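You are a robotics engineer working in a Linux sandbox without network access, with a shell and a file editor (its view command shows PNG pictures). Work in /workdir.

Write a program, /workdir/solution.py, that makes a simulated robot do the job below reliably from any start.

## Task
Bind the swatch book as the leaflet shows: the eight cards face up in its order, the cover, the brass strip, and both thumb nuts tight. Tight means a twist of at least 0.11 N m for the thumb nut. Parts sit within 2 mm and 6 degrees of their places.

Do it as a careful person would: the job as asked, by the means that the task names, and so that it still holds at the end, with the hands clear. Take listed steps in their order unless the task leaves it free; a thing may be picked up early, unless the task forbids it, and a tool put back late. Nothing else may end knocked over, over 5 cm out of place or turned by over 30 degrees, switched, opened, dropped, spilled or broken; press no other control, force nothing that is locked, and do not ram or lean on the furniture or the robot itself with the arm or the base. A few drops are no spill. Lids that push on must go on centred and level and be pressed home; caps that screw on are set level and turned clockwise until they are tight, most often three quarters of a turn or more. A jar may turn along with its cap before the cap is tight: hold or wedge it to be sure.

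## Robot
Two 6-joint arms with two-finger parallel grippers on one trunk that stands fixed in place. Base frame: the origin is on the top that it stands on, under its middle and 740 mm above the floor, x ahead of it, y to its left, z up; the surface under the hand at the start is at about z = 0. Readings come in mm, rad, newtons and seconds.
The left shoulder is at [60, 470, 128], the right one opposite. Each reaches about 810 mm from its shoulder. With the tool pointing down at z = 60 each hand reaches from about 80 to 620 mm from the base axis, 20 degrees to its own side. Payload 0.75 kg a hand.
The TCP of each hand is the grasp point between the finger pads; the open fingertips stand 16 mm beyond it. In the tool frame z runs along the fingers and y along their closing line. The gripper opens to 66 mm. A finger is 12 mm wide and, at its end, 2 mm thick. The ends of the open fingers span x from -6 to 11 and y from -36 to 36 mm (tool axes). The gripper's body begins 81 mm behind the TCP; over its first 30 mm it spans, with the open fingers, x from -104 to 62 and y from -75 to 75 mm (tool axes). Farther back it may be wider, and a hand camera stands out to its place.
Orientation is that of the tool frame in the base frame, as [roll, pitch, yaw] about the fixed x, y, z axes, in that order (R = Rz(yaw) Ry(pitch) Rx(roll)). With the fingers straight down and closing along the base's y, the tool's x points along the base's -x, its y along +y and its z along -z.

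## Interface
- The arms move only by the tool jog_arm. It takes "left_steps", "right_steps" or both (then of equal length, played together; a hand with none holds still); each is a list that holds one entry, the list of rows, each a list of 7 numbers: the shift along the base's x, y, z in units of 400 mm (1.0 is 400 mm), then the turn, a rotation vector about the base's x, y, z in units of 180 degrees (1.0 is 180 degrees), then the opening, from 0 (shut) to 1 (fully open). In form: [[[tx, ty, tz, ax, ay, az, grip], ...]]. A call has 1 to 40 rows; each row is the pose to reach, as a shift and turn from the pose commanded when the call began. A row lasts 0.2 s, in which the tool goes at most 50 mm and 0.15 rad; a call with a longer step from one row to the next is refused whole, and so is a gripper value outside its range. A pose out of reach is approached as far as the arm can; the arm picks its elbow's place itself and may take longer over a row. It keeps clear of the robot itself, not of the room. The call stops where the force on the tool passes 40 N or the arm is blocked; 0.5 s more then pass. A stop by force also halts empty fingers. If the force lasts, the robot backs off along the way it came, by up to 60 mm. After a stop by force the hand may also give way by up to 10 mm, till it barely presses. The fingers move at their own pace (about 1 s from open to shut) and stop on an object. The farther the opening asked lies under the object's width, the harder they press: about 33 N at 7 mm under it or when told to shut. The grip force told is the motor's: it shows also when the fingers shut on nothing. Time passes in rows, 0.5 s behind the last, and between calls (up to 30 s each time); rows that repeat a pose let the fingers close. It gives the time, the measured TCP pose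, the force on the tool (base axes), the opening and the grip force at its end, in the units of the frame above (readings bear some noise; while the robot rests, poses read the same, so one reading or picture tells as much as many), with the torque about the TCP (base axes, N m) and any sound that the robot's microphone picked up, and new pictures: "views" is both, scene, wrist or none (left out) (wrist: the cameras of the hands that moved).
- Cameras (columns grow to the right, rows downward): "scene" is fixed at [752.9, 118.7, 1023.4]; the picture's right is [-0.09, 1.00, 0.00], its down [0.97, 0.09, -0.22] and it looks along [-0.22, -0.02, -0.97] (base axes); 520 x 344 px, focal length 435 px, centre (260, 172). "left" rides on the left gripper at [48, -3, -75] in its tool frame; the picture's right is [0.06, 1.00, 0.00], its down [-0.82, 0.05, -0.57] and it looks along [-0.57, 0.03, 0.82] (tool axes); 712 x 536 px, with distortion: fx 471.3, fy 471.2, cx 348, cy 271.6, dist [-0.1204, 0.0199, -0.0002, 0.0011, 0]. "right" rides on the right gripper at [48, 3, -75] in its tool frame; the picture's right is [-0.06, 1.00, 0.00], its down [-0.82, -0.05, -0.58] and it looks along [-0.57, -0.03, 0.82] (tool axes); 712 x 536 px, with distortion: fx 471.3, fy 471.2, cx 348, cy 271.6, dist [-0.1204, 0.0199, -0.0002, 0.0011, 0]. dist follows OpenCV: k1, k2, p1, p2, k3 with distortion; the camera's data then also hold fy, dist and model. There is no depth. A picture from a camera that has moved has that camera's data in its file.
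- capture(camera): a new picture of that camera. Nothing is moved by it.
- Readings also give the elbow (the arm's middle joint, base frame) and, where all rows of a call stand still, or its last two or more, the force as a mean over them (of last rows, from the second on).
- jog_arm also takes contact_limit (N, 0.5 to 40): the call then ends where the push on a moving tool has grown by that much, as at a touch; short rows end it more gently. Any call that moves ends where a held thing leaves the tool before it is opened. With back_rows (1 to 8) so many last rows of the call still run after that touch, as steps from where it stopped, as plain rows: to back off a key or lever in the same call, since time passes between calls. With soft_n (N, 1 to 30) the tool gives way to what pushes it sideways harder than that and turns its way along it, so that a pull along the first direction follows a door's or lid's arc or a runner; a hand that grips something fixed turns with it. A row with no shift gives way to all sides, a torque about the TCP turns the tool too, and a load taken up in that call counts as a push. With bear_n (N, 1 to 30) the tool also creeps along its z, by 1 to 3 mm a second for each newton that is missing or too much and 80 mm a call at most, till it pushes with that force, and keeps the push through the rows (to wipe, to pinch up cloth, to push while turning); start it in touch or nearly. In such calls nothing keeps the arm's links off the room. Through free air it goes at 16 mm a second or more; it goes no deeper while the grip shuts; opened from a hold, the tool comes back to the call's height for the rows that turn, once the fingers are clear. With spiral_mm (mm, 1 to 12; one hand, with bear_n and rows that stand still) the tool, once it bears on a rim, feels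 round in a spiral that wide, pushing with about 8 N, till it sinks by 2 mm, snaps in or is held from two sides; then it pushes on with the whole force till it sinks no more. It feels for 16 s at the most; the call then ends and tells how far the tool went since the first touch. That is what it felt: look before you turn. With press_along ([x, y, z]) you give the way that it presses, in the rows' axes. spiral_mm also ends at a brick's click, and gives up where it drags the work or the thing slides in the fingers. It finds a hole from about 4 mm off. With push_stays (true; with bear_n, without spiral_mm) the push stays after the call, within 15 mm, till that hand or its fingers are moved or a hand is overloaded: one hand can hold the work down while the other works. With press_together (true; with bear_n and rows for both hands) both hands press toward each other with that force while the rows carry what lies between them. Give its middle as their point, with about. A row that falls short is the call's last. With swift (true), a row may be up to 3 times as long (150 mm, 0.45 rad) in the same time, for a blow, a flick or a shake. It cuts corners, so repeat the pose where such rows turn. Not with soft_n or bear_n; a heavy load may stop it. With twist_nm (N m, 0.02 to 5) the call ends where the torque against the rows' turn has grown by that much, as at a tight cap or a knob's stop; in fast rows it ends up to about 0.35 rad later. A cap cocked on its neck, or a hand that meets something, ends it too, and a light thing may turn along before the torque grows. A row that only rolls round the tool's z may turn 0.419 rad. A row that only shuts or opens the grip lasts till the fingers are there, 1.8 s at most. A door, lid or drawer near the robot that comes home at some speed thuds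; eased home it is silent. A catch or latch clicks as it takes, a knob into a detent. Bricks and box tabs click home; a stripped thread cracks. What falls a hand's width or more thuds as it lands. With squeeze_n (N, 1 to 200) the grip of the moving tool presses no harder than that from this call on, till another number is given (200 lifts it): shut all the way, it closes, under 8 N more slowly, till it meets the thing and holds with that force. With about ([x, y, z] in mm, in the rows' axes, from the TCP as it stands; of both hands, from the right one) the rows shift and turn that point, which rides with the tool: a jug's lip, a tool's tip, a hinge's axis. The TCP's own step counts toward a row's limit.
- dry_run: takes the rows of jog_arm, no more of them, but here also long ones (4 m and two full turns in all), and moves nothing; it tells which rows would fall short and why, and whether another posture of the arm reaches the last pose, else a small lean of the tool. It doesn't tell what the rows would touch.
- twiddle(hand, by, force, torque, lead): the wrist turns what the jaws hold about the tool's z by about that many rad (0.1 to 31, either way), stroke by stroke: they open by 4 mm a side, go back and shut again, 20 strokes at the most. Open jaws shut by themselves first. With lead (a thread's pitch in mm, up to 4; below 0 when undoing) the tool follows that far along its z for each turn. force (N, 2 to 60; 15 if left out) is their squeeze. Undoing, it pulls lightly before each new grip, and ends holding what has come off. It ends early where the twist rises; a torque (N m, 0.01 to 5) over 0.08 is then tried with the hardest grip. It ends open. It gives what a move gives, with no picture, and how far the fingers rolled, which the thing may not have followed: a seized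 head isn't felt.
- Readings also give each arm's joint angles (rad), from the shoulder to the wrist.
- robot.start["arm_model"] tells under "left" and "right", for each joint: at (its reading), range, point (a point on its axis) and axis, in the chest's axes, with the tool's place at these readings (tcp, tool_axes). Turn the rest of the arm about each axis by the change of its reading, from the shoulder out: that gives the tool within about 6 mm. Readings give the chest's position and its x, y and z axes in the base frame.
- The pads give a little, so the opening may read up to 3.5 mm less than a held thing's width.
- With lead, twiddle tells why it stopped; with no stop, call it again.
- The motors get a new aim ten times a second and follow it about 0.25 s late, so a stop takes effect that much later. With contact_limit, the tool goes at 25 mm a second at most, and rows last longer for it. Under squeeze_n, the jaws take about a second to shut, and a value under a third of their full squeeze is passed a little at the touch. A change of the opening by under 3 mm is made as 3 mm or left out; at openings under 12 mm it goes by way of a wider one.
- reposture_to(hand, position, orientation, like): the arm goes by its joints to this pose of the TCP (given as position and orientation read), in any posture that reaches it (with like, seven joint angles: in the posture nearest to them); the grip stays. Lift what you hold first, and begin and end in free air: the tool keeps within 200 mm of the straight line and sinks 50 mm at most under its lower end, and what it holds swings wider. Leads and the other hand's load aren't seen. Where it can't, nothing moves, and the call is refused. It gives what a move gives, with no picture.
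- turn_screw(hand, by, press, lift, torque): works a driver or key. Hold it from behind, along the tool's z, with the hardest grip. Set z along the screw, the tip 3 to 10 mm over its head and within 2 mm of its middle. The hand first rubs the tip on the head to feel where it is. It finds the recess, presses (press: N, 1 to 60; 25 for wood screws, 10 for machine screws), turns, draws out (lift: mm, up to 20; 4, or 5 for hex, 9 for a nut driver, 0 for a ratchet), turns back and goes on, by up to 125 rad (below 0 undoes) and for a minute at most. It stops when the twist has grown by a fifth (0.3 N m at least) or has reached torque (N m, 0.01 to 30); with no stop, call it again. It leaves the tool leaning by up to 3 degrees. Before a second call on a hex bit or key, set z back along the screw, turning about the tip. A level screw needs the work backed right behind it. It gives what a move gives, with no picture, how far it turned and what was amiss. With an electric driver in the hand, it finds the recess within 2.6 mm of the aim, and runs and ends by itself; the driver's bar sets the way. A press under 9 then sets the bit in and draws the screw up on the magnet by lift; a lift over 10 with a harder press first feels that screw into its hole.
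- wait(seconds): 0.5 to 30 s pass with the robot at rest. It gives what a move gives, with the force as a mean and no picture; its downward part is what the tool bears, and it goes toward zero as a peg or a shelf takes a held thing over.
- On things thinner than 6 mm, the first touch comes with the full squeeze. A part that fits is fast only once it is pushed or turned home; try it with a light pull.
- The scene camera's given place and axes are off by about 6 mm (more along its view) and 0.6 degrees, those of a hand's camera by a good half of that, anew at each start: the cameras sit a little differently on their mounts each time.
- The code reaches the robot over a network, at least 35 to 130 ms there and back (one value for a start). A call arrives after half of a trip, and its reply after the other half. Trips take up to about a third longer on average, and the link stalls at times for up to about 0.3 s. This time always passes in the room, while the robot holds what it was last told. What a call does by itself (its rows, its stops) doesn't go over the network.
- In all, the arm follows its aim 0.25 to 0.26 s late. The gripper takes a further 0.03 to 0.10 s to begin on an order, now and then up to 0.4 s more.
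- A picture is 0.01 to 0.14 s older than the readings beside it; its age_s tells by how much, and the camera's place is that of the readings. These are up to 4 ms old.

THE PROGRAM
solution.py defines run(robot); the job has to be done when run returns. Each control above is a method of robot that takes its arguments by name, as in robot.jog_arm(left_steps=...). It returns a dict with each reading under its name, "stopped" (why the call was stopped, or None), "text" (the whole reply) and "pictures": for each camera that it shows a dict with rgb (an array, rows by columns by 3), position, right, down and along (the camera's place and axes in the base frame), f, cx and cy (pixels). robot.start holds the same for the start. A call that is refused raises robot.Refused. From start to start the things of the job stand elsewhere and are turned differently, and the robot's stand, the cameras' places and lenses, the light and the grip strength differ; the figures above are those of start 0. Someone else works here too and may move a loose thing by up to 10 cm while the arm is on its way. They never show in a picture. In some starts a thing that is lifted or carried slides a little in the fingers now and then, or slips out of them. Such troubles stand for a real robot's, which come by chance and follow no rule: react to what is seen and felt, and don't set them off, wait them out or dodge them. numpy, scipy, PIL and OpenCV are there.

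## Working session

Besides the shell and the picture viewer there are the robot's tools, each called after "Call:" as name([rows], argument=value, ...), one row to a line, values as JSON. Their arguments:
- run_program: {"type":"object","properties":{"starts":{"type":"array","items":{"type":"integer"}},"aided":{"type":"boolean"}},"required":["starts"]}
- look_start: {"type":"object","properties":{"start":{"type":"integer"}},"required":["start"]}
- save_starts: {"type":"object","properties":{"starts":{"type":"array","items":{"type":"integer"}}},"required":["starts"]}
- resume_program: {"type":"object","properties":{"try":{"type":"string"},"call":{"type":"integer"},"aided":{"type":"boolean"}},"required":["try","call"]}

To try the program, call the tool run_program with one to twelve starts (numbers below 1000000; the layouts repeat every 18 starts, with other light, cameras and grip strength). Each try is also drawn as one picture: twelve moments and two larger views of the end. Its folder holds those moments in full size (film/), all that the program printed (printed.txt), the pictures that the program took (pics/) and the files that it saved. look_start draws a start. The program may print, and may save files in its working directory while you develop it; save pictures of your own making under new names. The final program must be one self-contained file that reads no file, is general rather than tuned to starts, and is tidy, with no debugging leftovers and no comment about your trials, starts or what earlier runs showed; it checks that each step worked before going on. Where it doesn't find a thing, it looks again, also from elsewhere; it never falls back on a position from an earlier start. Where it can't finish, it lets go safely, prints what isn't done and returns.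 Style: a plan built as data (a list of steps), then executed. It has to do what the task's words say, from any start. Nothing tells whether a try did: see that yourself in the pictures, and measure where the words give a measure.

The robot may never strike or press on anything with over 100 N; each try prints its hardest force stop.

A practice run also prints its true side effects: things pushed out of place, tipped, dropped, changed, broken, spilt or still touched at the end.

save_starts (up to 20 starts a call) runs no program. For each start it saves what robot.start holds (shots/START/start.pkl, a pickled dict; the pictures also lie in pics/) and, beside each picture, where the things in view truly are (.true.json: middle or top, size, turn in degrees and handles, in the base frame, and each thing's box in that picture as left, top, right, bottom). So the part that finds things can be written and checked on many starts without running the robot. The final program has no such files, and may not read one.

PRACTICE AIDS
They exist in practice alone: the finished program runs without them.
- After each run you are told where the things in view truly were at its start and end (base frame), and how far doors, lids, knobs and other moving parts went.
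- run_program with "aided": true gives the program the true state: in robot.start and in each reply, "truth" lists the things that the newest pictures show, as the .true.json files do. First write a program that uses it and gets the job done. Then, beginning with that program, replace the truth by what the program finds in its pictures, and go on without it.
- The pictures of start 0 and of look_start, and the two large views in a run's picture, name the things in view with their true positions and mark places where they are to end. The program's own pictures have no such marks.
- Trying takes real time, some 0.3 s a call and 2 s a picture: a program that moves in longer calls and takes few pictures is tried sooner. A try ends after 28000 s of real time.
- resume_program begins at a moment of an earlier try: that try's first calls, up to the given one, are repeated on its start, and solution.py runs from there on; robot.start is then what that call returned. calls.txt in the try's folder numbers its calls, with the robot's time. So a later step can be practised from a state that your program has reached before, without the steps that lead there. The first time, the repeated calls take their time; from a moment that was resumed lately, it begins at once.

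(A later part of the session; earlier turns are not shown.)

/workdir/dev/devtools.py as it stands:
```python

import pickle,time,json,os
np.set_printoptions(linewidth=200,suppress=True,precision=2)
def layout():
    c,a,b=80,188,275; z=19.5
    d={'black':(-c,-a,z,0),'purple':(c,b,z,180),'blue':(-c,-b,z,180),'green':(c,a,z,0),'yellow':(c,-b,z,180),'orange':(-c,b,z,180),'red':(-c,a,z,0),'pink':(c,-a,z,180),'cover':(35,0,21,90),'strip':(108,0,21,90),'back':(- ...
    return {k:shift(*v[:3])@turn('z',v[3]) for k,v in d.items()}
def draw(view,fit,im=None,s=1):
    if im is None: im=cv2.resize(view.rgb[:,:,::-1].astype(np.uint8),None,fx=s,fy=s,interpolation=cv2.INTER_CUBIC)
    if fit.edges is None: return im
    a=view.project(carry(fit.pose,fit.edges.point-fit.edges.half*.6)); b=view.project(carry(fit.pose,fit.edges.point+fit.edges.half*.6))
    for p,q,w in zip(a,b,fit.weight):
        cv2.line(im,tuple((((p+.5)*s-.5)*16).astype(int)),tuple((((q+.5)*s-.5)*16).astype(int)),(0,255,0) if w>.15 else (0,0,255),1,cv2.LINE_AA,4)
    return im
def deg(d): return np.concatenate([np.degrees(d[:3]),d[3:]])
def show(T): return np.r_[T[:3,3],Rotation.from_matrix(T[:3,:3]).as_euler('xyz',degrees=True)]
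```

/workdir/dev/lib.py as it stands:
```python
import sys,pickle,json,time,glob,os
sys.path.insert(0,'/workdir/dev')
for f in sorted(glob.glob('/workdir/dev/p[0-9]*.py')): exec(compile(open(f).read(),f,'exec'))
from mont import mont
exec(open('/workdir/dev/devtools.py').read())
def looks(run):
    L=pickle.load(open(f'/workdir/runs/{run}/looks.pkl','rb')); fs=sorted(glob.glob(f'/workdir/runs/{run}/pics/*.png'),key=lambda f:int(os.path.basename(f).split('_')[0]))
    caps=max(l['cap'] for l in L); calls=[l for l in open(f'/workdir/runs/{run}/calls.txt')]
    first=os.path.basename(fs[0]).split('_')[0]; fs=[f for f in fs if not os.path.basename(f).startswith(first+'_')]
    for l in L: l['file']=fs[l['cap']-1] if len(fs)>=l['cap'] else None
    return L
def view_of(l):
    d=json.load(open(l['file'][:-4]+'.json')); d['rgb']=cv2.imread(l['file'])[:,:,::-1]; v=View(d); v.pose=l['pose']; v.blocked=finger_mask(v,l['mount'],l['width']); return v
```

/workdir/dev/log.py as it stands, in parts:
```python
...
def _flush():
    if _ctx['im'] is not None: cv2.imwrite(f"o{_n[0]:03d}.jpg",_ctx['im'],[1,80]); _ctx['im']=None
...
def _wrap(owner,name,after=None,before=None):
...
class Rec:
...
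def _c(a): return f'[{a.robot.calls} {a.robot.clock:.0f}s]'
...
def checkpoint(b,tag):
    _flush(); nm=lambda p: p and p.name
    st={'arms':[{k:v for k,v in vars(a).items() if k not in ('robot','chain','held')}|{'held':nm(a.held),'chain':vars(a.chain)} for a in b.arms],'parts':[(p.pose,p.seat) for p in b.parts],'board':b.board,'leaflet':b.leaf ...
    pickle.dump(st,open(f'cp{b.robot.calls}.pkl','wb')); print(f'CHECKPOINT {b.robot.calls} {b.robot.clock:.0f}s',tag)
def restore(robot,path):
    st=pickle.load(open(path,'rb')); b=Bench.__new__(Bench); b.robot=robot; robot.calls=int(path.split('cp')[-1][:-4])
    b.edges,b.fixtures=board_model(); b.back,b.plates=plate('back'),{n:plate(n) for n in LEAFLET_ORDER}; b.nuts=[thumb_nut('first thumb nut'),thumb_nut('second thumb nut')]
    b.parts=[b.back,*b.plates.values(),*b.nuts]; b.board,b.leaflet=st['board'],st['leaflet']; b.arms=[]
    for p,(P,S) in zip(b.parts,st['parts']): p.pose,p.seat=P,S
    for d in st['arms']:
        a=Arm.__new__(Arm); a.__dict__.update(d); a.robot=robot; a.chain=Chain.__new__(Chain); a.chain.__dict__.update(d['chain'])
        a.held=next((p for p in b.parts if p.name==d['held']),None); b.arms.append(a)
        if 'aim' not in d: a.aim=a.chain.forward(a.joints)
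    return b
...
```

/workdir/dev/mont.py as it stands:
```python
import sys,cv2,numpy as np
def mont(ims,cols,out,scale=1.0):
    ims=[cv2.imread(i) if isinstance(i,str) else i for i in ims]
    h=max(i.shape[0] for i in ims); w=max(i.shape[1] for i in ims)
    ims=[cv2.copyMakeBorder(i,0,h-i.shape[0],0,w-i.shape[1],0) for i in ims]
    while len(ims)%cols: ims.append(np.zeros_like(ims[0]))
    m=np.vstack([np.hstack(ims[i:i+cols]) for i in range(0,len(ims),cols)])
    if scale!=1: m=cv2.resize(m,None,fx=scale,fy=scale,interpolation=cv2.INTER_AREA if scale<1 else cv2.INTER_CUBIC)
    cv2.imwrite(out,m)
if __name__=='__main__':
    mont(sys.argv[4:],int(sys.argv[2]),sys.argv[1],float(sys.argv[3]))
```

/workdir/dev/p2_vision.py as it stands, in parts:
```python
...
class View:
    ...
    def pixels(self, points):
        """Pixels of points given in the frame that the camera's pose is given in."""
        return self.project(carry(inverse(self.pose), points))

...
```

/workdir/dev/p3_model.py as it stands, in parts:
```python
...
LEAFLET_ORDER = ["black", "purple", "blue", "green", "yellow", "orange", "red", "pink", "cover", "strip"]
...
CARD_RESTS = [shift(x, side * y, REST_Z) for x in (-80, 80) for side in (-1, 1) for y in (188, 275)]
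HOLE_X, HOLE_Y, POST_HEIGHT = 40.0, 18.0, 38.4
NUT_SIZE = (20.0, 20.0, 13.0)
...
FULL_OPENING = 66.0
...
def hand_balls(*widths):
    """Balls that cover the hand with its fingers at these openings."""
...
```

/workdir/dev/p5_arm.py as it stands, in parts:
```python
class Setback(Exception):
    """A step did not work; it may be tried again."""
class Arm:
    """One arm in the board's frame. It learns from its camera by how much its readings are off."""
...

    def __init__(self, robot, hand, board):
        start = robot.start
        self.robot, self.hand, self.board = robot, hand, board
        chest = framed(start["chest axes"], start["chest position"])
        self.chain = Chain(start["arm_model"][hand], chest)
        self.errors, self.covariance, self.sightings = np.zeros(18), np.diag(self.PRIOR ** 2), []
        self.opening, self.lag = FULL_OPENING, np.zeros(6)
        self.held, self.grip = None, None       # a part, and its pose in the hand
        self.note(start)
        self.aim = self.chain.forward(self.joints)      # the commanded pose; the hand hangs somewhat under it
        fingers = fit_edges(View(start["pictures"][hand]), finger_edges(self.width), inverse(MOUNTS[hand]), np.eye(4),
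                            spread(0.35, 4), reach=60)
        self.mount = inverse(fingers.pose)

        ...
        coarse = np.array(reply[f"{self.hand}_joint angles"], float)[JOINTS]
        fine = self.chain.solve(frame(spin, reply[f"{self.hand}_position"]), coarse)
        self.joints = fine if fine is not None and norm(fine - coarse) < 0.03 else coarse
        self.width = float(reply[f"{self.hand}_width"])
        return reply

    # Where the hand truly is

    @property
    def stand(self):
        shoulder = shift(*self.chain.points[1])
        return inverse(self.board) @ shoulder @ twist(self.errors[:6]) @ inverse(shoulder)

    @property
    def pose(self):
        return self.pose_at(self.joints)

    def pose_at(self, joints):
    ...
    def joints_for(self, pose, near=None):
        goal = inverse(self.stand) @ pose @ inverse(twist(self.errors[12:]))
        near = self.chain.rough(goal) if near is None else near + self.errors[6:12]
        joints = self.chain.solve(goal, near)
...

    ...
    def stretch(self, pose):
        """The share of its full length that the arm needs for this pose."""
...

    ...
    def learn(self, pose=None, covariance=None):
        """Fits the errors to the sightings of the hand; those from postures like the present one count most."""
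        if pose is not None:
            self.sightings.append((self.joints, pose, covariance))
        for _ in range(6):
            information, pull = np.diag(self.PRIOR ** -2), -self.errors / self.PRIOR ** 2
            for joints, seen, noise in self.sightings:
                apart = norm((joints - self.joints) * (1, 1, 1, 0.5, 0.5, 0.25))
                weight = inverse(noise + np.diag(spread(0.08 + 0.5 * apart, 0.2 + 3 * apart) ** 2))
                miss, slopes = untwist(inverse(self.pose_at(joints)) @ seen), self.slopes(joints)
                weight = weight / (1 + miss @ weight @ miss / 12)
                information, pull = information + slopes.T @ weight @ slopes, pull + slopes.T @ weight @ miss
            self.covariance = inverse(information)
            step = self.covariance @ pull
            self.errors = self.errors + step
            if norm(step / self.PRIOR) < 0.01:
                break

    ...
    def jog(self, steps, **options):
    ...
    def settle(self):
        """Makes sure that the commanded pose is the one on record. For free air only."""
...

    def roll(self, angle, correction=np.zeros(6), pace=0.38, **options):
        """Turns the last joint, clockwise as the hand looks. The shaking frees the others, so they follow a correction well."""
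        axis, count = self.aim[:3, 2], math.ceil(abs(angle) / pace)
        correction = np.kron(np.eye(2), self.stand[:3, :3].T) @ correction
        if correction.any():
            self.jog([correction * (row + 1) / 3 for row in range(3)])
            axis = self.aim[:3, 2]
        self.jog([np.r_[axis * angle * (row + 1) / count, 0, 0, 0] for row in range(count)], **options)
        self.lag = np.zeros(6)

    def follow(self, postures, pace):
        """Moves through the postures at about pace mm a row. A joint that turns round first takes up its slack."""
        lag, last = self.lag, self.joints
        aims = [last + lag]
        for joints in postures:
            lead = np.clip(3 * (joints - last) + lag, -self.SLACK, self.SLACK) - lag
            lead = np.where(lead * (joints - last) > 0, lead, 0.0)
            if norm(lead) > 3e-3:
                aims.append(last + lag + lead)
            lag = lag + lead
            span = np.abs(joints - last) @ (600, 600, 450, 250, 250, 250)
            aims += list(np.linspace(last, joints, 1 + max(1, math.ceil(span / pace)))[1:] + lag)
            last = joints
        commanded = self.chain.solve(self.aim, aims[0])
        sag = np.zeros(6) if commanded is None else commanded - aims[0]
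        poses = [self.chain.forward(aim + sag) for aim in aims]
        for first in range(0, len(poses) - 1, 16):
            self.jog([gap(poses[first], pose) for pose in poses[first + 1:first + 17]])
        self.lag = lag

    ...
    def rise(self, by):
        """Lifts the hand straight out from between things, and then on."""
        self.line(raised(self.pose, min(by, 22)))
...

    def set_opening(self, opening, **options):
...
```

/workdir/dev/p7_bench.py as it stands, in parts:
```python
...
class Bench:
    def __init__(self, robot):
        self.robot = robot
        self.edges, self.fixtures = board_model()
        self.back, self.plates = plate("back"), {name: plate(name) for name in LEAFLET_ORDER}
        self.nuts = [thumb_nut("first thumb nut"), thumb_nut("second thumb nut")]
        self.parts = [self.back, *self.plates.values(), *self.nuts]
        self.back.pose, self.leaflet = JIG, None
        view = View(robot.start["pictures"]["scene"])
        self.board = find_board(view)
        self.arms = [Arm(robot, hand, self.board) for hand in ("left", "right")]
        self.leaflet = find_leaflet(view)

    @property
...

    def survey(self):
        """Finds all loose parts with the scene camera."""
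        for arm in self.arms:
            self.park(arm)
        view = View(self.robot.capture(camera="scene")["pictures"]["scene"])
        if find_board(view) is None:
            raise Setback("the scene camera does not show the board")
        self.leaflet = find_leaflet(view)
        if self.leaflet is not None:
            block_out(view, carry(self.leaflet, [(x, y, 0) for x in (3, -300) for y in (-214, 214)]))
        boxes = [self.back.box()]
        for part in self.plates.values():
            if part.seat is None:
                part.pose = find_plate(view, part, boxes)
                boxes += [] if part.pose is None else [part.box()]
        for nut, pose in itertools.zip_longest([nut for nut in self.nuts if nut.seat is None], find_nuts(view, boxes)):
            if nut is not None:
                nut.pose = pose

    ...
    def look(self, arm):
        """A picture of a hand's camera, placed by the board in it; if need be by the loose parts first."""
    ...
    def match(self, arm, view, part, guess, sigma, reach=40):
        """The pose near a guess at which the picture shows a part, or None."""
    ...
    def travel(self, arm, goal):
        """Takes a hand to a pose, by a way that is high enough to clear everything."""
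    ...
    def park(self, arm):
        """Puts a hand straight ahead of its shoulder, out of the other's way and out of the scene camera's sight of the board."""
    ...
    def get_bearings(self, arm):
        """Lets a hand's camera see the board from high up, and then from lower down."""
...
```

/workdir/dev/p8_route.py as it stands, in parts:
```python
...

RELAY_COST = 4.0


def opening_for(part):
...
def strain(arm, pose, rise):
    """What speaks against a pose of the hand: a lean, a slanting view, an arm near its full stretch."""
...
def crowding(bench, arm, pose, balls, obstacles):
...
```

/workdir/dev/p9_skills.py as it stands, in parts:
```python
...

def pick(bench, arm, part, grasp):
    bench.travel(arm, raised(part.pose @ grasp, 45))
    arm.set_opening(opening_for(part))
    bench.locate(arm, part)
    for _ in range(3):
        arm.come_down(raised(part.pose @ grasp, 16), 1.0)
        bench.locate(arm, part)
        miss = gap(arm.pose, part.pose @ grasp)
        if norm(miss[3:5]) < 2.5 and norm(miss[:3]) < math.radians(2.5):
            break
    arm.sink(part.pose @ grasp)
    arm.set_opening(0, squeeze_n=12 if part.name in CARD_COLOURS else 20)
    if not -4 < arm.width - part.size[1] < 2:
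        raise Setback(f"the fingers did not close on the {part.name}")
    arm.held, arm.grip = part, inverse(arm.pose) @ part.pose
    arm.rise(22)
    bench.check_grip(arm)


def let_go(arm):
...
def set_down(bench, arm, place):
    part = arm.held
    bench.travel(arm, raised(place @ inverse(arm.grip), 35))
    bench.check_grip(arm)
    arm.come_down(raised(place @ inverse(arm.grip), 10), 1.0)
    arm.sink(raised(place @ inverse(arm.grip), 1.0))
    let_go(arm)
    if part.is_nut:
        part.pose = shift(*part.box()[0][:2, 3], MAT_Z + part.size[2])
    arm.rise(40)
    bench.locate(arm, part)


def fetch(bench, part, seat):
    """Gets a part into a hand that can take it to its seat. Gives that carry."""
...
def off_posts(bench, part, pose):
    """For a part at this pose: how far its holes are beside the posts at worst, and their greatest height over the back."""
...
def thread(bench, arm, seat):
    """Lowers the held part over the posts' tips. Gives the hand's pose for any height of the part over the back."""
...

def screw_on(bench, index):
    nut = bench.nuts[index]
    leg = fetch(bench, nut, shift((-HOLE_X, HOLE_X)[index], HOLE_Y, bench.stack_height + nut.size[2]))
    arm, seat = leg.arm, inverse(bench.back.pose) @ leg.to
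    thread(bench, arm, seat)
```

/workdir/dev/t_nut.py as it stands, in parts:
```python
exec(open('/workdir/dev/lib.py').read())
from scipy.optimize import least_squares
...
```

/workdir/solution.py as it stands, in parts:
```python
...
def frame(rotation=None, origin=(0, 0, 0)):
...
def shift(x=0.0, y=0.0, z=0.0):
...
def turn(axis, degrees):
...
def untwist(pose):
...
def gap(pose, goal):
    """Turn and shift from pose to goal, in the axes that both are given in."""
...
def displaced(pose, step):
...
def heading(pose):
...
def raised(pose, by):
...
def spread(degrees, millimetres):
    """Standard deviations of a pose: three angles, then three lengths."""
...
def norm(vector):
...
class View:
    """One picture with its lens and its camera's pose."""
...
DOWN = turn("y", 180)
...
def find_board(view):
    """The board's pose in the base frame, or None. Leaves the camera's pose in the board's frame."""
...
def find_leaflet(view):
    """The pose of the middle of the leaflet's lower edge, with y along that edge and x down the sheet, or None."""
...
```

View /tmp/m.png

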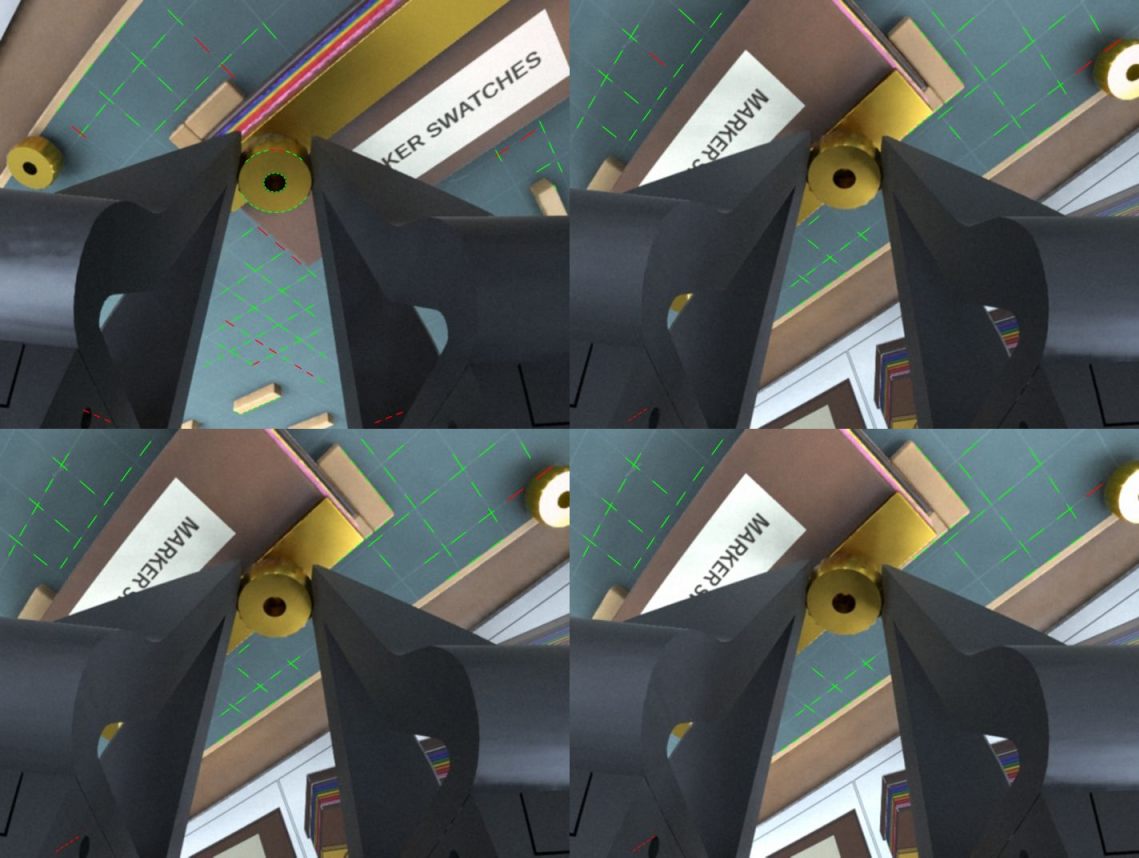

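```bash
cd /workdir/dev; python3 - <<'E'
s=open('p5_arm.py').read()
a=s.index("    def roll("); e=s.index("    def follow(")
s=s[:a]+'''    def roll(self, angle, correction, torque=0.3, pace=0.38):
        """Turns the last joint, clockwise as the hand looks. Tells whether it met that torque and stopped.

        The shaking frees the other joints of their friction, so they follow the correction of the pose closely.
        """
        start, before = displaced(self.aim, np.kron(np.eye(2), self.stand[:3, :3].T) @ correction), self.pose
        angles = np.linspace(0, angle, 1 + math.ceil(abs(angle) / pace))
        self.lag = np.zeros(6)
        try:
            self.jog([gap(self.aim, start @ turn("z", math.degrees(angle))) for angle in angles], twist_nm=torque)
        except Setback as stop:
            if "torque" not in str(stop):
                raise
            self.jog([gap(self.aim, start @ turn("z", heading(inverse(before) @ self.pose)))])
            return True
        return False

'''+s[e:]
s=s.replace("""    def __init__(self, robot, hand, board):
        start = robot.start
        self.robot, self.hand, self.board = robot, hand, board
""","""    def __init__(self, robot, hand):
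        start = robot.start
        self.robot, self.hand, self.board = robot, hand, np.eye(4)
""")
s=s.replace("""    @property
    def stand(self):""","""    def place_board(self, board):
        moved = inverse(board) @ self.board
        if norm(untwist(moved) / spread(0.4, 1.5)) > 1:
            self.board = board
            self.sightings = [(joints, moved @ seen, noise) for joints, seen, noise in self.sightings]

    @property
    def stand(self):""")
s=s.replace("""        for _ in range(6):
            information, pull = np.diag(self.PRIOR ** -2), -self.errors / self.PRIOR ** 2
            for joints, seen, noise in self.sightings:
                apart = norm((joints - self.joints) * (1, 1, 1, 0.5, 0.5, 0.25))
""","""        nearest = sorted(((norm((joints - self.joints) * (1, 1, 1, 0.5, 0.5, 0.25)), joints, seen, noise)
                          for joints, seen, noise in self.sightings), key=lambda sighting: sighting[0])[:30]
        for _ in range(6):
            information, pull = np.diag(self.PRIOR ** -2), -self.errors / self.PRIOR ** 2
            for apart, joints, seen, noise in nearest:
""")
open('p5_arm.py','w').write(s)

s=open('p7_bench.py').read()
s=s.replace("""        view = View(robot.start["pictures"]["scene"])
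        self.board = find_board(view)
        self.arms = [Arm(robot, hand, self.board) for hand in ("left", "right")]
        self.leaflet = find_leaflet(view)
""","""        self.arms = [Arm(robot, hand) for hand in ("left", "right")]
        self.place_board(View(robot.start["pictures"]["scene"]))
""")
s=s.replace("""    def survey(self):""","""    def place_board(self, view):
        \"\"\"Takes the places of the board and the leaflet from a scene picture. Tells whether it shows the board.\"\"\"
        board = find_board(view)
        if board is not None:
            self.leaflet = find_leaflet(view)
            for arm in self.arms:
                arm.place_board(board)
        return board is not None

    def survey(self):""")
s=s.replace("""        if find_board(view) is None:
            raise Setback("the scene camera does not show the board")
        self.leaflet = find_leaflet(view)
""","""        if not self.place_board(view):
            raise Setback("the scene camera does not show the board")
""")
open('p7_bench.py','w').write(s)

s=open('p8_route.py').read()
s+='''

def round_nut(bench, nut, yaw):
    """The hand's pose for turning a nut that is on its post."""
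    return frame(bench.back.pose[:3, :3], nut.pose[:3, 3]) @ shift(z=8) @ turn("z", yaw) @ DOWN


def best_stroke(bench, nut):
    """The hand that has most room to turn a nut on its post, and the yaw from which its strokes start."""
    obstacles, balls, options = bench.obstacles(nut), hand_balls(CLEAR_OF_NUT), []
    for arm, yaw in itertools.product(bench.arms, range(0, 360, 20)):
        poses = [round_nut(bench, nut, yaw - angle) for angle in np.linspace(0, math.degrees(STROKE), 9)]
        postures = [arm.joints_for(pose) for pose in poses] if arm.stretch(poses[0]) < 0.98 else [None]
        if all(joints is not None for joints in postures):
            rolls = np.array(postures)[:, 5]
            if np.ptp(rolls) < STROKE + 0.2 and np.abs(rolls).max() < 2.85:
                room = min(bench.room(arm, joints, balls[balls[:, 2] < -30], obstacles) for joints in postures)
                options.append((strain(arm, poses[0], 30) + max(0.0, 15 - room) / 3 + abs(rolls.mean()) / 10, arm, yaw))
    if not options:
        raise Setback(f"no hand can turn the {nut.name}")
    return min(options, key=lambda option: option[0])[1:]
'''
s=s.replace("RELAY_COST = 4.0\n","RELAY_COST = 4.0\nSTROKE, CLEAR_OF_NUT = 3.0, 36.0\n")
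open('p8_route.py','w').write(s)

s=open('p9_skills.py').read()
s=s.replace("""    if part.is_nut:
        arm.settle()
""","")
a=s.index("def screw_on")
s=s[:a]+'''def locate_on_post(bench, arm, nut):
    """Looks where a nut sits on its post. Gives how far it still is above the strip."""
    view = bench.look(arm)
    pose = bench.match(arm, view, nut, nut.pose, spread(0.5, 2), 30)
    if pose is None or off_posts(bench, nut, pose)[0] > 3:
        raise Setback(f"the {nut.name} is not on its post")
    nut.pose = frame(bench.back.pose[:3, :3], pose[:3, 3])
    return off_posts(bench, nut, nut.pose)[1] - bench.stack_height


def start_nut(bench, index):
    """Sets a nut on its post."""
    nut = bench.nuts[index]
    leg = fetch(bench, nut, shift((-HOLE_X, HOLE_X)[index], HOLE_Y, bench.stack_height + nut.size[2]))
    arm, seat = leg.arm, inverse(bench.back.pose) @ leg.to
    thread(bench, arm, seat)
    let_go(arm)
    arm.rise(22)
    nut.pose = bench.back.pose @ raised(seat, THREAD_START - bench.stack_height)
    if locate_on_post(bench, arm, nut) + bench.stack_height > THREAD_START + 2.5:
        raise Setback(f"the {nut.name} is stuck on the tip of its post")
    nut.seat = seat


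def centre_on(arm, goal):
    """Brings the open fingers exactly to a pose, by rolling to and fro."""
    for _ in range(6):
        miss = gap(arm.pose, goal) * (1, 1, 0, 1, 1, 1)
        if norm(miss / spread(1.0, (1.3, 1.3, 1.3))) < 1:
            return
        if arm.roll(1.2, 0.9 * miss) or arm.roll(-1.2, np.zeros(6)):
            raise Setback(f"the {arm.hand} fingers caught on something")
    if norm(gap(arm.pose, goal)[3:]) > 2.5:
        raise Setback(f"the {arm.hand} hand does not come to rest over the nut")


def tighten(bench, index):
    """Runs a nut down stroke by stroke, till it twice stands up to more than the twist asked."""
    nut, press = bench.nuts[index], np.r_[0, 0, 0, 0, 0, -1.5]
    arm, yaw = best_stroke(bench, nut)
    bench.travel(arm, raised(round_nut(bench, nut, yaw), 30))
    arm.settle()
    arm.set_opening(CLEAR_OF_NUT)
    locate_on_post(bench, arm, nut)
    centre_on(arm, raised(round_nut(bench, nut, yaw), 11))
    for _ in range(24):
        left = locate_on_post(bench, arm, nut)
        centre_on(arm, round_nut(bench, nut, yaw))
        arm.set_opening(0, squeeze_n=200)
        if not -4 < arm.width - nut.size[1] < 2:
            raise Setback(f"the fingers did not close on the {nut.name}")
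        tight = (arm.roll(STROKE, press, TWIST, pace=0.1 if left < 1.8 else 0.3)
                 and arm.roll(0.24, np.zeros(6), TWIST, pace=0.03))
        arm.set_opening(CLEAR_OF_NUT)
        if tight:
            arm.rise(22)
            if locate_on_post(bench, arm, nut) > 1.8:
                raise Setback(f"the {nut.name} is jammed above the strip")
            return
        if arm.roll(heading(inverse(arm.pose) @ round_nut(bench, nut, yaw - 90)) * math.pi / 180 - math.pi / 2, -0.72 * press):
            raise Setback(f"the {arm.hand} fingers caught on something")
    raise Setback(f"the {nut.name} does not get tight")
'''
s=s.replace("""def pick(bench""","""TWIST = 0.14        # N m; the job asks for 0.11


def pick(bench""",1)
open('p9_skills.py','w').write(s)
s=open('p3_model.py').read()
s=s.replace("HOLE_X, HOLE_Y, POST_HEIGHT = 40.0, 18.0, 38.4","HOLE_X, HOLE_Y, POST_HEIGHT, THREAD_START = 40.0, 18.0, 38.4, 32.6")
open('p3_model.py','w').write(s)
E
cat > pa_plan.py <<'E'


# ---------------------------------------------------------------------------
# The job
# ---------------------------------------------------------------------------

def get_ready(bench):
    bench.survey()
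    for arm in bench.arms:
        bench.get_bearings(arm)


def stand_clear(bench):
    for arm in bench.arms:
        bench.park(arm)


def recover(bench):
    """Empties the hands, takes them out of the way and looks anew where everything is."""
    for arm in bench.arms:
        if arm.held and arm.width > 5:
            put_aside(bench, arm)
        arm.held = None
        if arm.pose[2, 3] < 120:
            arm.set_opening(min(FULL_OPENING, max(arm.opening, arm.width + 12)))
            arm.rise(60)
    bench.survey()


def put_aside(bench, arm):
    part = arm.held
    arm.rise(45)
    part.pose = arm.pose @ arm.grip
    ends = sum((free_spots if part.is_nut else free_rests)(bench, part), [])
    obstacles, balls, grasp = bench.obstacles(part), hand_balls(part.size[1], opening_for(part)), inverse(arm.grip)
    costs = [cost + strain(arm, end @ grasp, 35) + crowding(bench, arm, raised(end @ grasp, 4), balls, obstacles) for cost, end in ends]
    set_down(bench, arm, ends[int(np.argmin(costs))][1])


@dataclass
class Step:
    what: str
    action: object
    arguments: tuple = ()


PLAN = [Step("find the kit", get_ready),
        *(Step(f"put the {name} on the posts", stack, (name,)) for name in LEAFLET_ORDER),
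        *(Step(f"set thumb nut {index + 1} on its post", start_nut, (index,)) for index in (0, 1)),
        *(Step(f"tighten thumb nut {index + 1}", tighten, (index,)) for index in (0, 1)),
        Step("take the hands clear", stand_clear)]
TRIES = 5


def carry_out(bench, step):
    for attempt in range(TRIES):
        try:
            if attempt:
                recover(bench)
            step.action(bench, *step.arguments)
            return True
        except (Setback, bench.robot.Refused) as trouble:
            print(f"Trouble with '{step.what}': {trouble}")
    return False


def run(robot):
    bench = Bench(robot)
    for done, step in enumerate(PLAN):
        if not carry_out(bench, step):
            print("Not done: " + "; ".join(step.what for step in PLAN[done:]))
            return
    print("The swatch book is bound.")
E
python3 - <<'E'
s=open('/workdir/dev/log.py').read()
s=s.replace("'board':b.board,","").replace("b.board,b.leaflet=st['board'],st['leaflet']","b.leaflet=st['leaflet']")
s+='''
_wrap(Arm,'roll',lambda r,a,an,c,*x,**k: an>0 and an!=1.2 and print(_c(a),'roll %.2f'%an,r,a.width,show(a.pose)[:3]))
_wrap(None,'centre_on',lambda r,a,g: print(_c(a),'centre',deg(gap(a.pose,g))))
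_carry_out=carry_out
def carry_out(b,step):
    checkpoint(b,step.what+' t%.0f'%(time.time()-_t0)); return _carry_out(b,step)
_wrap(None,'recover',before=lambda b: checkpoint(b,'before recover'))
_run=run; _t0=time.time()
def run(robot):
    robot=Rec(robot); _run(robot); _flush(); print('real',time.time()-_t0,'cpu',time.process_time())
def resume(robot,path,first,recovering=False):
    b=restore(Rec(robot),path)
    if recovering: recover(b)
    for step in PLAN[first:]:
        if not carry_out(b,step): break
    _flush()
'''
open('/workdir/dev/log.py','w').write(s)
s=open('/workdir/dev/lib.py').read().replace("p[0-9]*.py","p[0-9a]_*.py"); open('/workdir/dev/lib.py','w').write(s)
E
cat > build.sh <<'E'
#!/bin/bash
# build.sh [extra.py]: dev build
cd /workdir/dev; cat p[0-9a]_*.py devtools.py log.py $1 > ../solution.py; python3 -m py_compile ../solution.py
E
chmod +x build.sh
cat > x8.py <<'E'

def run(robot):
    robot=Rec(robot); b=restore(robot,'/workdir/runs/016_start0/cp646.pkl'); L,R=b.arms
    h=0
    for p in b.plates.values(): h+=p.size[2]; p.seat[2,3]=h; p.pose=b.back.pose@p.seat
    L.rise(30); L.settle()
    for step in PLAN[11:]:
        if not carry_out(b,step): break
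    _flush()
E
./build.sh x8.py
```

```text
(no output)
```

Call:
resume_program(try="016_start0", call=646, aided=true)

```text
start 0: the program ran to its end; ended at 1592 s after 264 calls; force stops 0; side effects: none; picture: runs/027_start0/film.png
truly, at the start (base frame, mm): black swatch card middle [380.0, -88.0, 18.0], turned 0.0 degrees; purple swatch card middle [540.0, 375.0, 18.0], turned 180.0 degrees; blue swatch card middle [380.0, -175.0, 18.0], turned 180.0 degrees; green swatch card middle [540.0, 288.0, 18.0], turned 0.0 degrees; yellow swatch card middle [540.0, -175.0, 18.0], turned 180.0 degrees; orange swatch card middle [380.0, 375.0, 18.0], turned 180.0 degrees; red swatch card middle [380.0, 288.0, 18.0], turned 0.0 degrees; pink swatch card middle [540.0, -88.0, 18.0], turned 180.0 degrees; swatch book cover middle [495.0, 100.0, 19.0], turned 90.0 degrees; brass strip middle [568.0, 100.0, 19.0], turned 90.0 degrees; thumb nut middle [315.0, -23.0, 16.0], turned -88.0 degrees; thumb nut middle [356.0, 217.0, 16.0], turned 23.0 degrees; swatch book leaflet middle [178.0, 74.0, 133.0], turned 93.0 degrees; swatch book back middle [385.0, 100.0, 32.0], turned 90.0 degrees; swatch work board middle [460.0, 100.0, 9.0], turned 90.0 degrees
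truly, at the end (base frame, mm): black swatch card middle [386.0, 98.0, 18.0], turned 90.0 degrees; purple swatch card middle [385.0, 100.0, 21.0], turned 90.0 degrees; blue swatch card middle [385.0, 99.0, 23.0], turned 90.0 degrees; green swatch card middle [385.0, 99.0, 26.0], turned 90.0 degrees; yellow swatch card middle [385.0, 99.0, 28.0], turned 90.0 degrees; orange swatch card middle [385.0, 99.0, 31.0], turned 90.0 degrees; red swatch card middle [385.0, 100.0, 33.0], turned 90.0 degrees; pink swatch card middle [385.0, 98.0, 36.0], turned 90.0 degrees; swatch book cover middle [386.0, 100.0, 39.0], turned 90.0 degrees; brass strip middle [368.0, 99.0, 43.0], turned 90.0 degrees; thumb nut middle [367.0, 139.0, 56.0], turned 151.0 degrees; thumb nut middle [368.0, 59.0, 51.0], turned 9.0 degrees; swatch book back middle [385.0, 99.0, 32.0], turned 90.0 degrees; swatch work board middle [460.0, 100.0, 9.0], turned 90.0 degrees; swatch book leaflet middle [178.0, 74.0, 133.0], turned 93.0 degrees
-0.   -0.7   0.28  0.29]
     off_posts 1.66 h 28.2 [-40.41  16.4   41.19  -0.03  -0.01  -0.  ]
     off_posts 1.65 h 28.2 [-40.41  16.4   41.19  -0.     0.    -0.  ]
CHECKPOINT 838 1445s tighten thumb nut 2 t600
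  o30 register r24 162 0.85 d [-0.01  0.03 -0.06 -0.3  -0.2   0.13]
  o30 match second r30 30 0.62 d [-0.09 -0.05 -0.   -2.4   1.35  3.86]
Trouble with 'tighten thumb nut 2': the second thumb nut is not on its post
CHECKPOINT 844 1456s before recover
survey [('back', [-76.0, -0.0, 90.0])]
  o32 register r24 164 0.86 d [-0.05  0.01 -0.14  0.03 -0.01 -0.11]
  o32 match second r30 32 0.67 d [-0.05 -0.09  0.   -1.76  0.62  1.99]
     off_posts 1.72 h 35.3 [38.28 18.26 48.32 -0.05 -0.09  0.  ]
     off_posts 1.74 h 35.3 [38.28 18.26 48.32 -0.    0.   -0.  ]
[862 1494s] centre [-0.08 -0.16  0.53  0.98  0.39 -0.21]
  o33 register r24 141 0.83 d [ 0.07  0.02  0.01 -0.11 -0.07 -0.06]
  o33 match second r30 34 0.71 d [-0.01 -0.04  0.   -1.01  1.03  2.28]
     off_posts 3.01 h 37.6 [37.27 19.29 50.6  -0.01 -0.04  0.  ]
Trouble with 'tighten thumb nut 2': the second thumb nut is not on its post
CHECKPOINT 863 1494s before recover
survey [('back', [-76.0, -0.0, 90.0])]
  o35 register r24 163 0.85 d [ 0.05 -0.03 -0.06 -0.2   0.21 -0.04]
  o35 match second r30 34 0.71 d [ 0.01  0.    0.   -0.66  0.83  2.67]
     off_posts 2.61 h 38.0 [37.63 19.09 50.99  0.01  0.    0.  ]
     off_posts 2.61 h 38.0 [37.63 19.09 50.99 -0.    0.   -0.  ]
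[881 1531s] centre [-0.08  0.05  0.32 -0.28  0.69 -0.24]
  o36 register r24 144 0.84 d [ 0.04  0.01 -0.03 -0.15 -0.06  0.06]
  o36 match second r30 32 0.67 d [ 0.04 -0.02  0.   -0.58  0.3  -0.01]
     off_posts 3.27 h 38.0 [37.04 19.39 50.98  0.04 -0.02  0.  ]
Trouble with 'tighten thumb nut 2': the second thumb nut is not on its post
CHECKPOINT 882 1531s before recover
survey [('back', [-76.0, -0.0, 90.0])]
  o38 register r24 176 0.88 d [ 0.    0.01 -0.1  -0.15 -0.04 -0.  ]
  o38 match second r30 32 0.67 d [ 0.06 -0.03  0.   -0.61  0.11  0.8 ]
     off_posts 3.21 h 38.8 [37.02 19.2  51.79  0.06 -0.03  0.  ]
Trouble with 'tighten thumb nut 2': the second thumb nut is not on its post
CHECKPOINT 896 1561s before recover
survey [('back', [-76.0, -0.0, 90.0])]
  o40 register r24 177 0.86 d [ 0.04 -0.02 -0.02  0.14  0.12  0.11]
  o40 match second r30 32 0.67 d [ 0.03 -0.04 -0.   -0.75  0.44  0.7 ]
     off_posts 3.48 h 38.7 [36.87 19.53 51.69  0.03 -0.04 -0.  ]
Trouble with 'tighten thumb nut 2': the second thumb nut is not on its post
```

```bash
cd /workdir; grep -v "register\|match\|sink" runs/027_start0/printed.txt | cut -c1-150 | awk '!/off_posts/ || (prev !~ /off_posts/) {print} {prev=$0}' | head -150
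```

```text
CHECKPOINT 649 1118s set thumb nut 1 on its post t3
== first thumb nut left c0.0 lean-0 off-2 from [-105.    117.     22.45    0.      0.      0.  ] 
[658 1133s] come_down left [ 0.14  0.09  0.   -0.53 -0.39  0.02]
[663 1140s] grip 18.8 17.6
[673 1157s] come_down left [ 0.18  0.41 -0.19 -0.1  -0.23 -0.38]
     off_posts 0.26 h 42.2 [-39.83  17.85  55.21   0.03  -0.19 -89.81]
CHECKPOINT 680 1164s set thumb nut 2 on its post t48
== second thumb nut left c1.3 lean-0 off-1 from [-150.   -123.     22.45    0.      0.      0.  ] 
[689 1181s] come_down left [-0.08 -0.13 -0.29  0.17  0.04  0.55]
[695 1188s] grip 18.8 18.3
[710 1212s] come_down left [-0.25 -0.14  0.19 -0.27 -0.09  0.87]
     off_posts 0.24 h 40.9 [ 40.17  17.88  53.92  -0.26   0.14 149.81]
CHECKPOINT 720 1221s tighten thumb nut 1 t108
     off_posts 0.63 h 32.8 [-39.93  17.37  45.78  -0.    -0.04  -0.  ]
[731 1240s] centre [-0.06  0.09  0.89  0.61  0.65  0.25]
     off_posts 0.47 h 32.9 [-40.    17.52  45.93   0.03  -0.06  -0.  ]
[734 1244s] centre [ 0.01 -0.06  0.46  0.41 -0.22 -1.06]
[735 1245s] grip 18.8 32.4
[736 1250s] roll 3.00 False 18.8 [-93.17 -40.22  71.29]
     off_posts 0.81 h 32.1 [-39.81  17.21  45.08   0.02   0.02  -0.  ]
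[739 1254s] centre [-0.14 -0.1   0.95  0.3  -0.51 -0.87]
[740 1255s] grip 18.8 32.5
[741 1259s] roll 3.00 False 18.8 [-93.09 -39.59  70.67]
     off_posts 1.21 h 31.6 [-39.11  17.17  44.57   0.03   0.02   0.  ]
[744 1263s] centre [-0.06 -0.15  0.65  0.52  0.39 -0.58]
[745 1265s] grip 18.2 33.5
[746 1268s] roll 3.00 False 18.2 [-92.7  -39.39  70.12]
     off_posts 1.27 h 31.5 [-38.9   17.35  44.49  -0.    -0.    -0.  ]
[749 1272s] centre [-0.18 -0.26  0.97  0.69  0.04 -0.2 ]
[750 1274s] grip 18.8 33.3
[751 1278s] roll 3.00 False 18.5 [-92.59 -38.92  69.18]
     off_posts 1.31 h 30.9 [-39.04  17.11  43.94   0.01   0.    -0.  ]
[754 1281s] centre [-0.08 -0.21  1.01  0.6   0.51 -0.09]
[755 1283s] grip 18.8 32.7
[756 1287s] roll 3.00 False 18.8 [-92.28 -39.52  68.82]
     off_posts 1.27 h 30.6 [-39.51  16.82  43.63   0.04  -0.04  -0.  ]
[759 1290s] centre [-0.13 -0.12  1.01  0.57 -0.26  0.31]
[760 1292s] grip 18.5 33.2
[761 1296s] roll 3.00 False 18.5 [-93.16 -39.45  68.1 ]
     off_posts 1.05 h 30.4 [-39.13  17.42  43.35   0.03  -0.07  -0.  ]
[764 1300s] centre [-0.08 -0.23  0.83  0.26  0.51  0.51]
[765 1302s] grip 18.5 32.8
[766 1306s] roll 3.00 False 18.5 [-92.66 -39.26  67.41]
     off_posts 1.14 h 29.9 [-39.24  17.16  42.94   0.01  -0.05  -0.  ]
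[769 1310s] centre [-0.2  -0.24  0.59  0.21  0.11  0.9 ]
[770 1312s] grip 18.8 32.9
[771 1316s] roll 3.00 False 18.8 [-93.09 -39.46  67.12]
     off_posts 1.09 h 29.7 [-39.27  17.2   42.73   0.05  -0.09  -0.  ]
[784 1336s] centre [-0.08 -0.1   0.87 -0.01  0.05  0.16]
[785 1338s] grip 18.5 33.3
[786 1341s] roll 3.00 False 18.5 [-92.15 -40.55  67.66]
     off_posts 1.90 h 29.3 [-39.89  16.1   42.26   0.04  -0.04   0.  ]
[799 1362s] centre [-0.08 -0.21  0.99  0.57 -0.26  0.59]
[800 1363s] grip 18.5 33.2
[801 1367s] roll 3.00 False 18.5 [-92.08 -39.57  66.33]
     off_posts 1.95 h 29.0 [-39.32  16.17  41.96   0.04  -0.07  -0.  ]
[812 1384s] centre [-0.16 -0.08  0.69 -0.27 -0.21  1.11]
[813 1386s] grip 18.8 33.1
[814 1396s] roll 3.00 False 18.8 [-92.08 -39.03  66.58]
     off_posts 2.05 h 28.5 [-38.98  16.23  41.53  -0.01  -0.04  -0.  ]
[817 1400s] centre [ 0.07 -0.01  0.98  0.26  0.25 -1.08]
[818 1401s] grip 18.8 32.5
[819 1411s] roll 3.00 False 18.8 [-91.72 -39.34  67.94]
     off_posts 1.90 h 27.9 [-39.71  16.12  40.9    0.02  -0.03  -0.  ]
[830 1428s] centre [ 0.22  0.08  0.96 -0.44  0.1  -0.46]
[831 1430s] grip 18.5 32.5
  STOP jog_arm stopped in row 24 (left hand): the torque grew by the amount asked; the commanded pose is now the measured one
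[833 1439s] roll 3.00 True 18.5 [-92.15 -41.05  65.89]
  STOP jog_arm stopped in row 5 (left hand): the torque grew by the amount asked; the commanded pose is now the measured one
[835 1441s] roll 0.24 True 18.5 [-92.35 -41.25  65.99]
     off_posts 1.66 h 28.2 [-40.41  16.4   41.19  -0.03  -0.01  -0.  ]
CHECKPOINT 838 1445s tighten thumb nut 2 t600
Trouble with 'tighten thumb nut 2': the second thumb nut is not on its post
CHECKPOINT 844 1456s before recover
survey [('back', [-76.0, -0.0, 90.0])]
     off_posts 1.72 h 35.3 [38.28 18.26 48.32 -0.05 -0.09  0.  ]
[862 1494s] centre [-0.08 -0.16  0.53  0.98  0.39 -0.21]
     off_posts 3.01 h 37.6 [37.27 19.29 50.6  -0.01 -0.04  0.  ]
Trouble with 'tighten thumb nut 2': the second thumb nut is not on its post
CHECKPOINT 863 1494s before recover
survey [('back', [-76.0, -0.0, 90.0])]
     off_posts 2.61 h 38.0 [37.63 19.09 50.99  0.01  0.    0.  ]
[881 1531s] centre [-0.08  0.05  0.32 -0.28  0.69 -0.24]
     off_posts 3.27 h 38.0 [37.04 19.39 50.98  0.04 -0.02  0.  ]
Trouble with 'tighten thumb nut 2': the second thumb nut is not on its post
CHECKPOINT 882 1531s before recover
survey [('back', [-76.0, -0.0, 90.0])]
     off_posts 3.21 h 38.8 [37.02 19.2  51.79  0.06 -0.03  0.  ]
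Trouble with 'tighten thumb nut 2': the second thumb nut is not on its post
CHECKPOINT 896 1561s before recover
survey [('back', [-76.0, -0.0, 90.0])]
     off_posts 3.48 h 38.7 [36.87 19.53 51.69  0.03 -0.04 -0.  ]
Trouble with 'tighten thumb nut 2': the second thumb nut is not on its post
```

```bash
cd /workdir/dev; cat > /tmp/a.py <<'E'
exec(open('/workdir/dev/lib.py').read())
L=looks('027_start0'); ims=[]
for l in L:
    if l['n'] in (12,15,29,30,33,40):
        v=view_of(l); P=l['parts']['first thumb nut' if l['n']<30 else 'second thumb nut'][0]
        p=v.pixels(P[:3,3]).astype(int)
        for f in (l['file'],f"/workdir/runs/027_start0/o{l['n']:03d}.jpg"):
            im=cv2.imread(f); ims.append(cv2.resize(im[p[1]-70:p[1]+70,p[0]-70:p[0]+70],None,fx=2.2,fy=2.2,interpolation=cv2.INTER_CUBIC))
mont(ims,4,'/tmp/m.png')
E
python3 /tmp/a.py; grep "match" ../runs/027_start0/printed.txt | head -30
```

```text
  o1 match first  r50 46 0.96 d [ 0.04  0.    0.    1.    0.14 -0.  ]
  o2 match first  r50 44 0.92 d [ 0.03  0.   -0.   -0.16 -0.1  -0.01]
  o3 match first  r40 37 1.00 d [ 0.01  0.01 -0.   -0.78 -1.    0.04]
  o4 match first  r40 36 0.97 d [ 0.11  0.08 -0.   -0.01  0.01 -0.  ]
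  o5 match first  r40 34 0.92 d [ 0.19  0.21 -0.    0.01 -0.03 -0.02]
  o6 match first  r40 36 0.95 d [ 0.01 -0.03 -0.    0.12 -0.11  0.02]
  o7 match first  r30 36 0.75 d [-0.02  0.05  0.    0.12 -0.34 -0.16]
  o8 match second r50 41 0.85 d [ 0.01  0.02  0.    5.06 -0.08  0.01]
  o9 match second r50 46 0.96 d [-0.11  0.05 -0.   -0.02 -0.07 -0.01]
  o10 match second r40 32 0.89 d [-0.55  0.08 -0.    0.85 -0.33 -0.08]
  o11 match second r40 32 0.91 d [-0.12 -0.06 -0.    0.09 -0.03  0.01]
  o12 match second r40 33 0.94 d [-0.02 -0.01 -0.    0.01  0.02  0.01]
  o13 match second r40 33 0.94 d [-0.11 -0.21 -0.    0.01  0.03  0.  ]
  o14 match second r30 37 0.77 d [ 0.   -0.06 -0.   -0.21  0.29  0.73]
  o15 match first  r30 38 0.79 d [-0.   -0.04 -0.    0.4  -0.51  0.34]
  o16 match first  r30 36 0.75 d [ 0.03 -0.06 -0.   -0.07  0.15  0.15]
  o17 match first  r30 40 0.83 d [ 0.02  0.02 -0.    0.19 -0.31 -0.84]
  o18 match first  r30 39 0.81 d [ 0.03  0.02  0.    0.7  -0.04 -0.52]
  o19 match first  r30 36 0.75 d [-0.   -0.   -0.    0.21  0.19 -0.08]
  o20 match first  r30 40 0.83 d [ 0.01  0.   -0.   -0.13 -0.24 -0.55]
  o21 match first  r30 36 0.75 d [ 0.04 -0.04  0.   -0.47 -0.29 -0.31]
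  o22 match first  r30 39 0.81 d [ 0.03 -0.07 -0.    0.37  0.6  -0.28]
  o23 match first  r30 37 0.77 d [ 0.01 -0.05 -0.   -0.11 -0.26 -0.42]
  o24 match first  r30 38 0.79 d [ 0.05 -0.09 -0.   -0.03  0.03 -0.21]
  o25 match first  r30 40 0.83 d [ 0.04 -0.04  0.   -0.62 -1.1  -0.47]
  o26 match first  r30 39 0.81 d [ 0.04 -0.07 -0.    0.56  0.07 -0.31]
  o27 match first  r30 37 0.77 d [-0.01 -0.04 -0.    0.34  0.06 -0.43]
  o28 match first  r30 38 0.79 d [ 0.02 -0.03 -0.   -0.73 -0.11 -0.63]
  o29 match first  r30 38 0.79 d [-0.03 -0.01 -0.   -0.7   0.28  0.29]
  o30 match second r30 30 0.62 d [-0.09 -0.05 -0.   -2.4   1.35  3.86]
```

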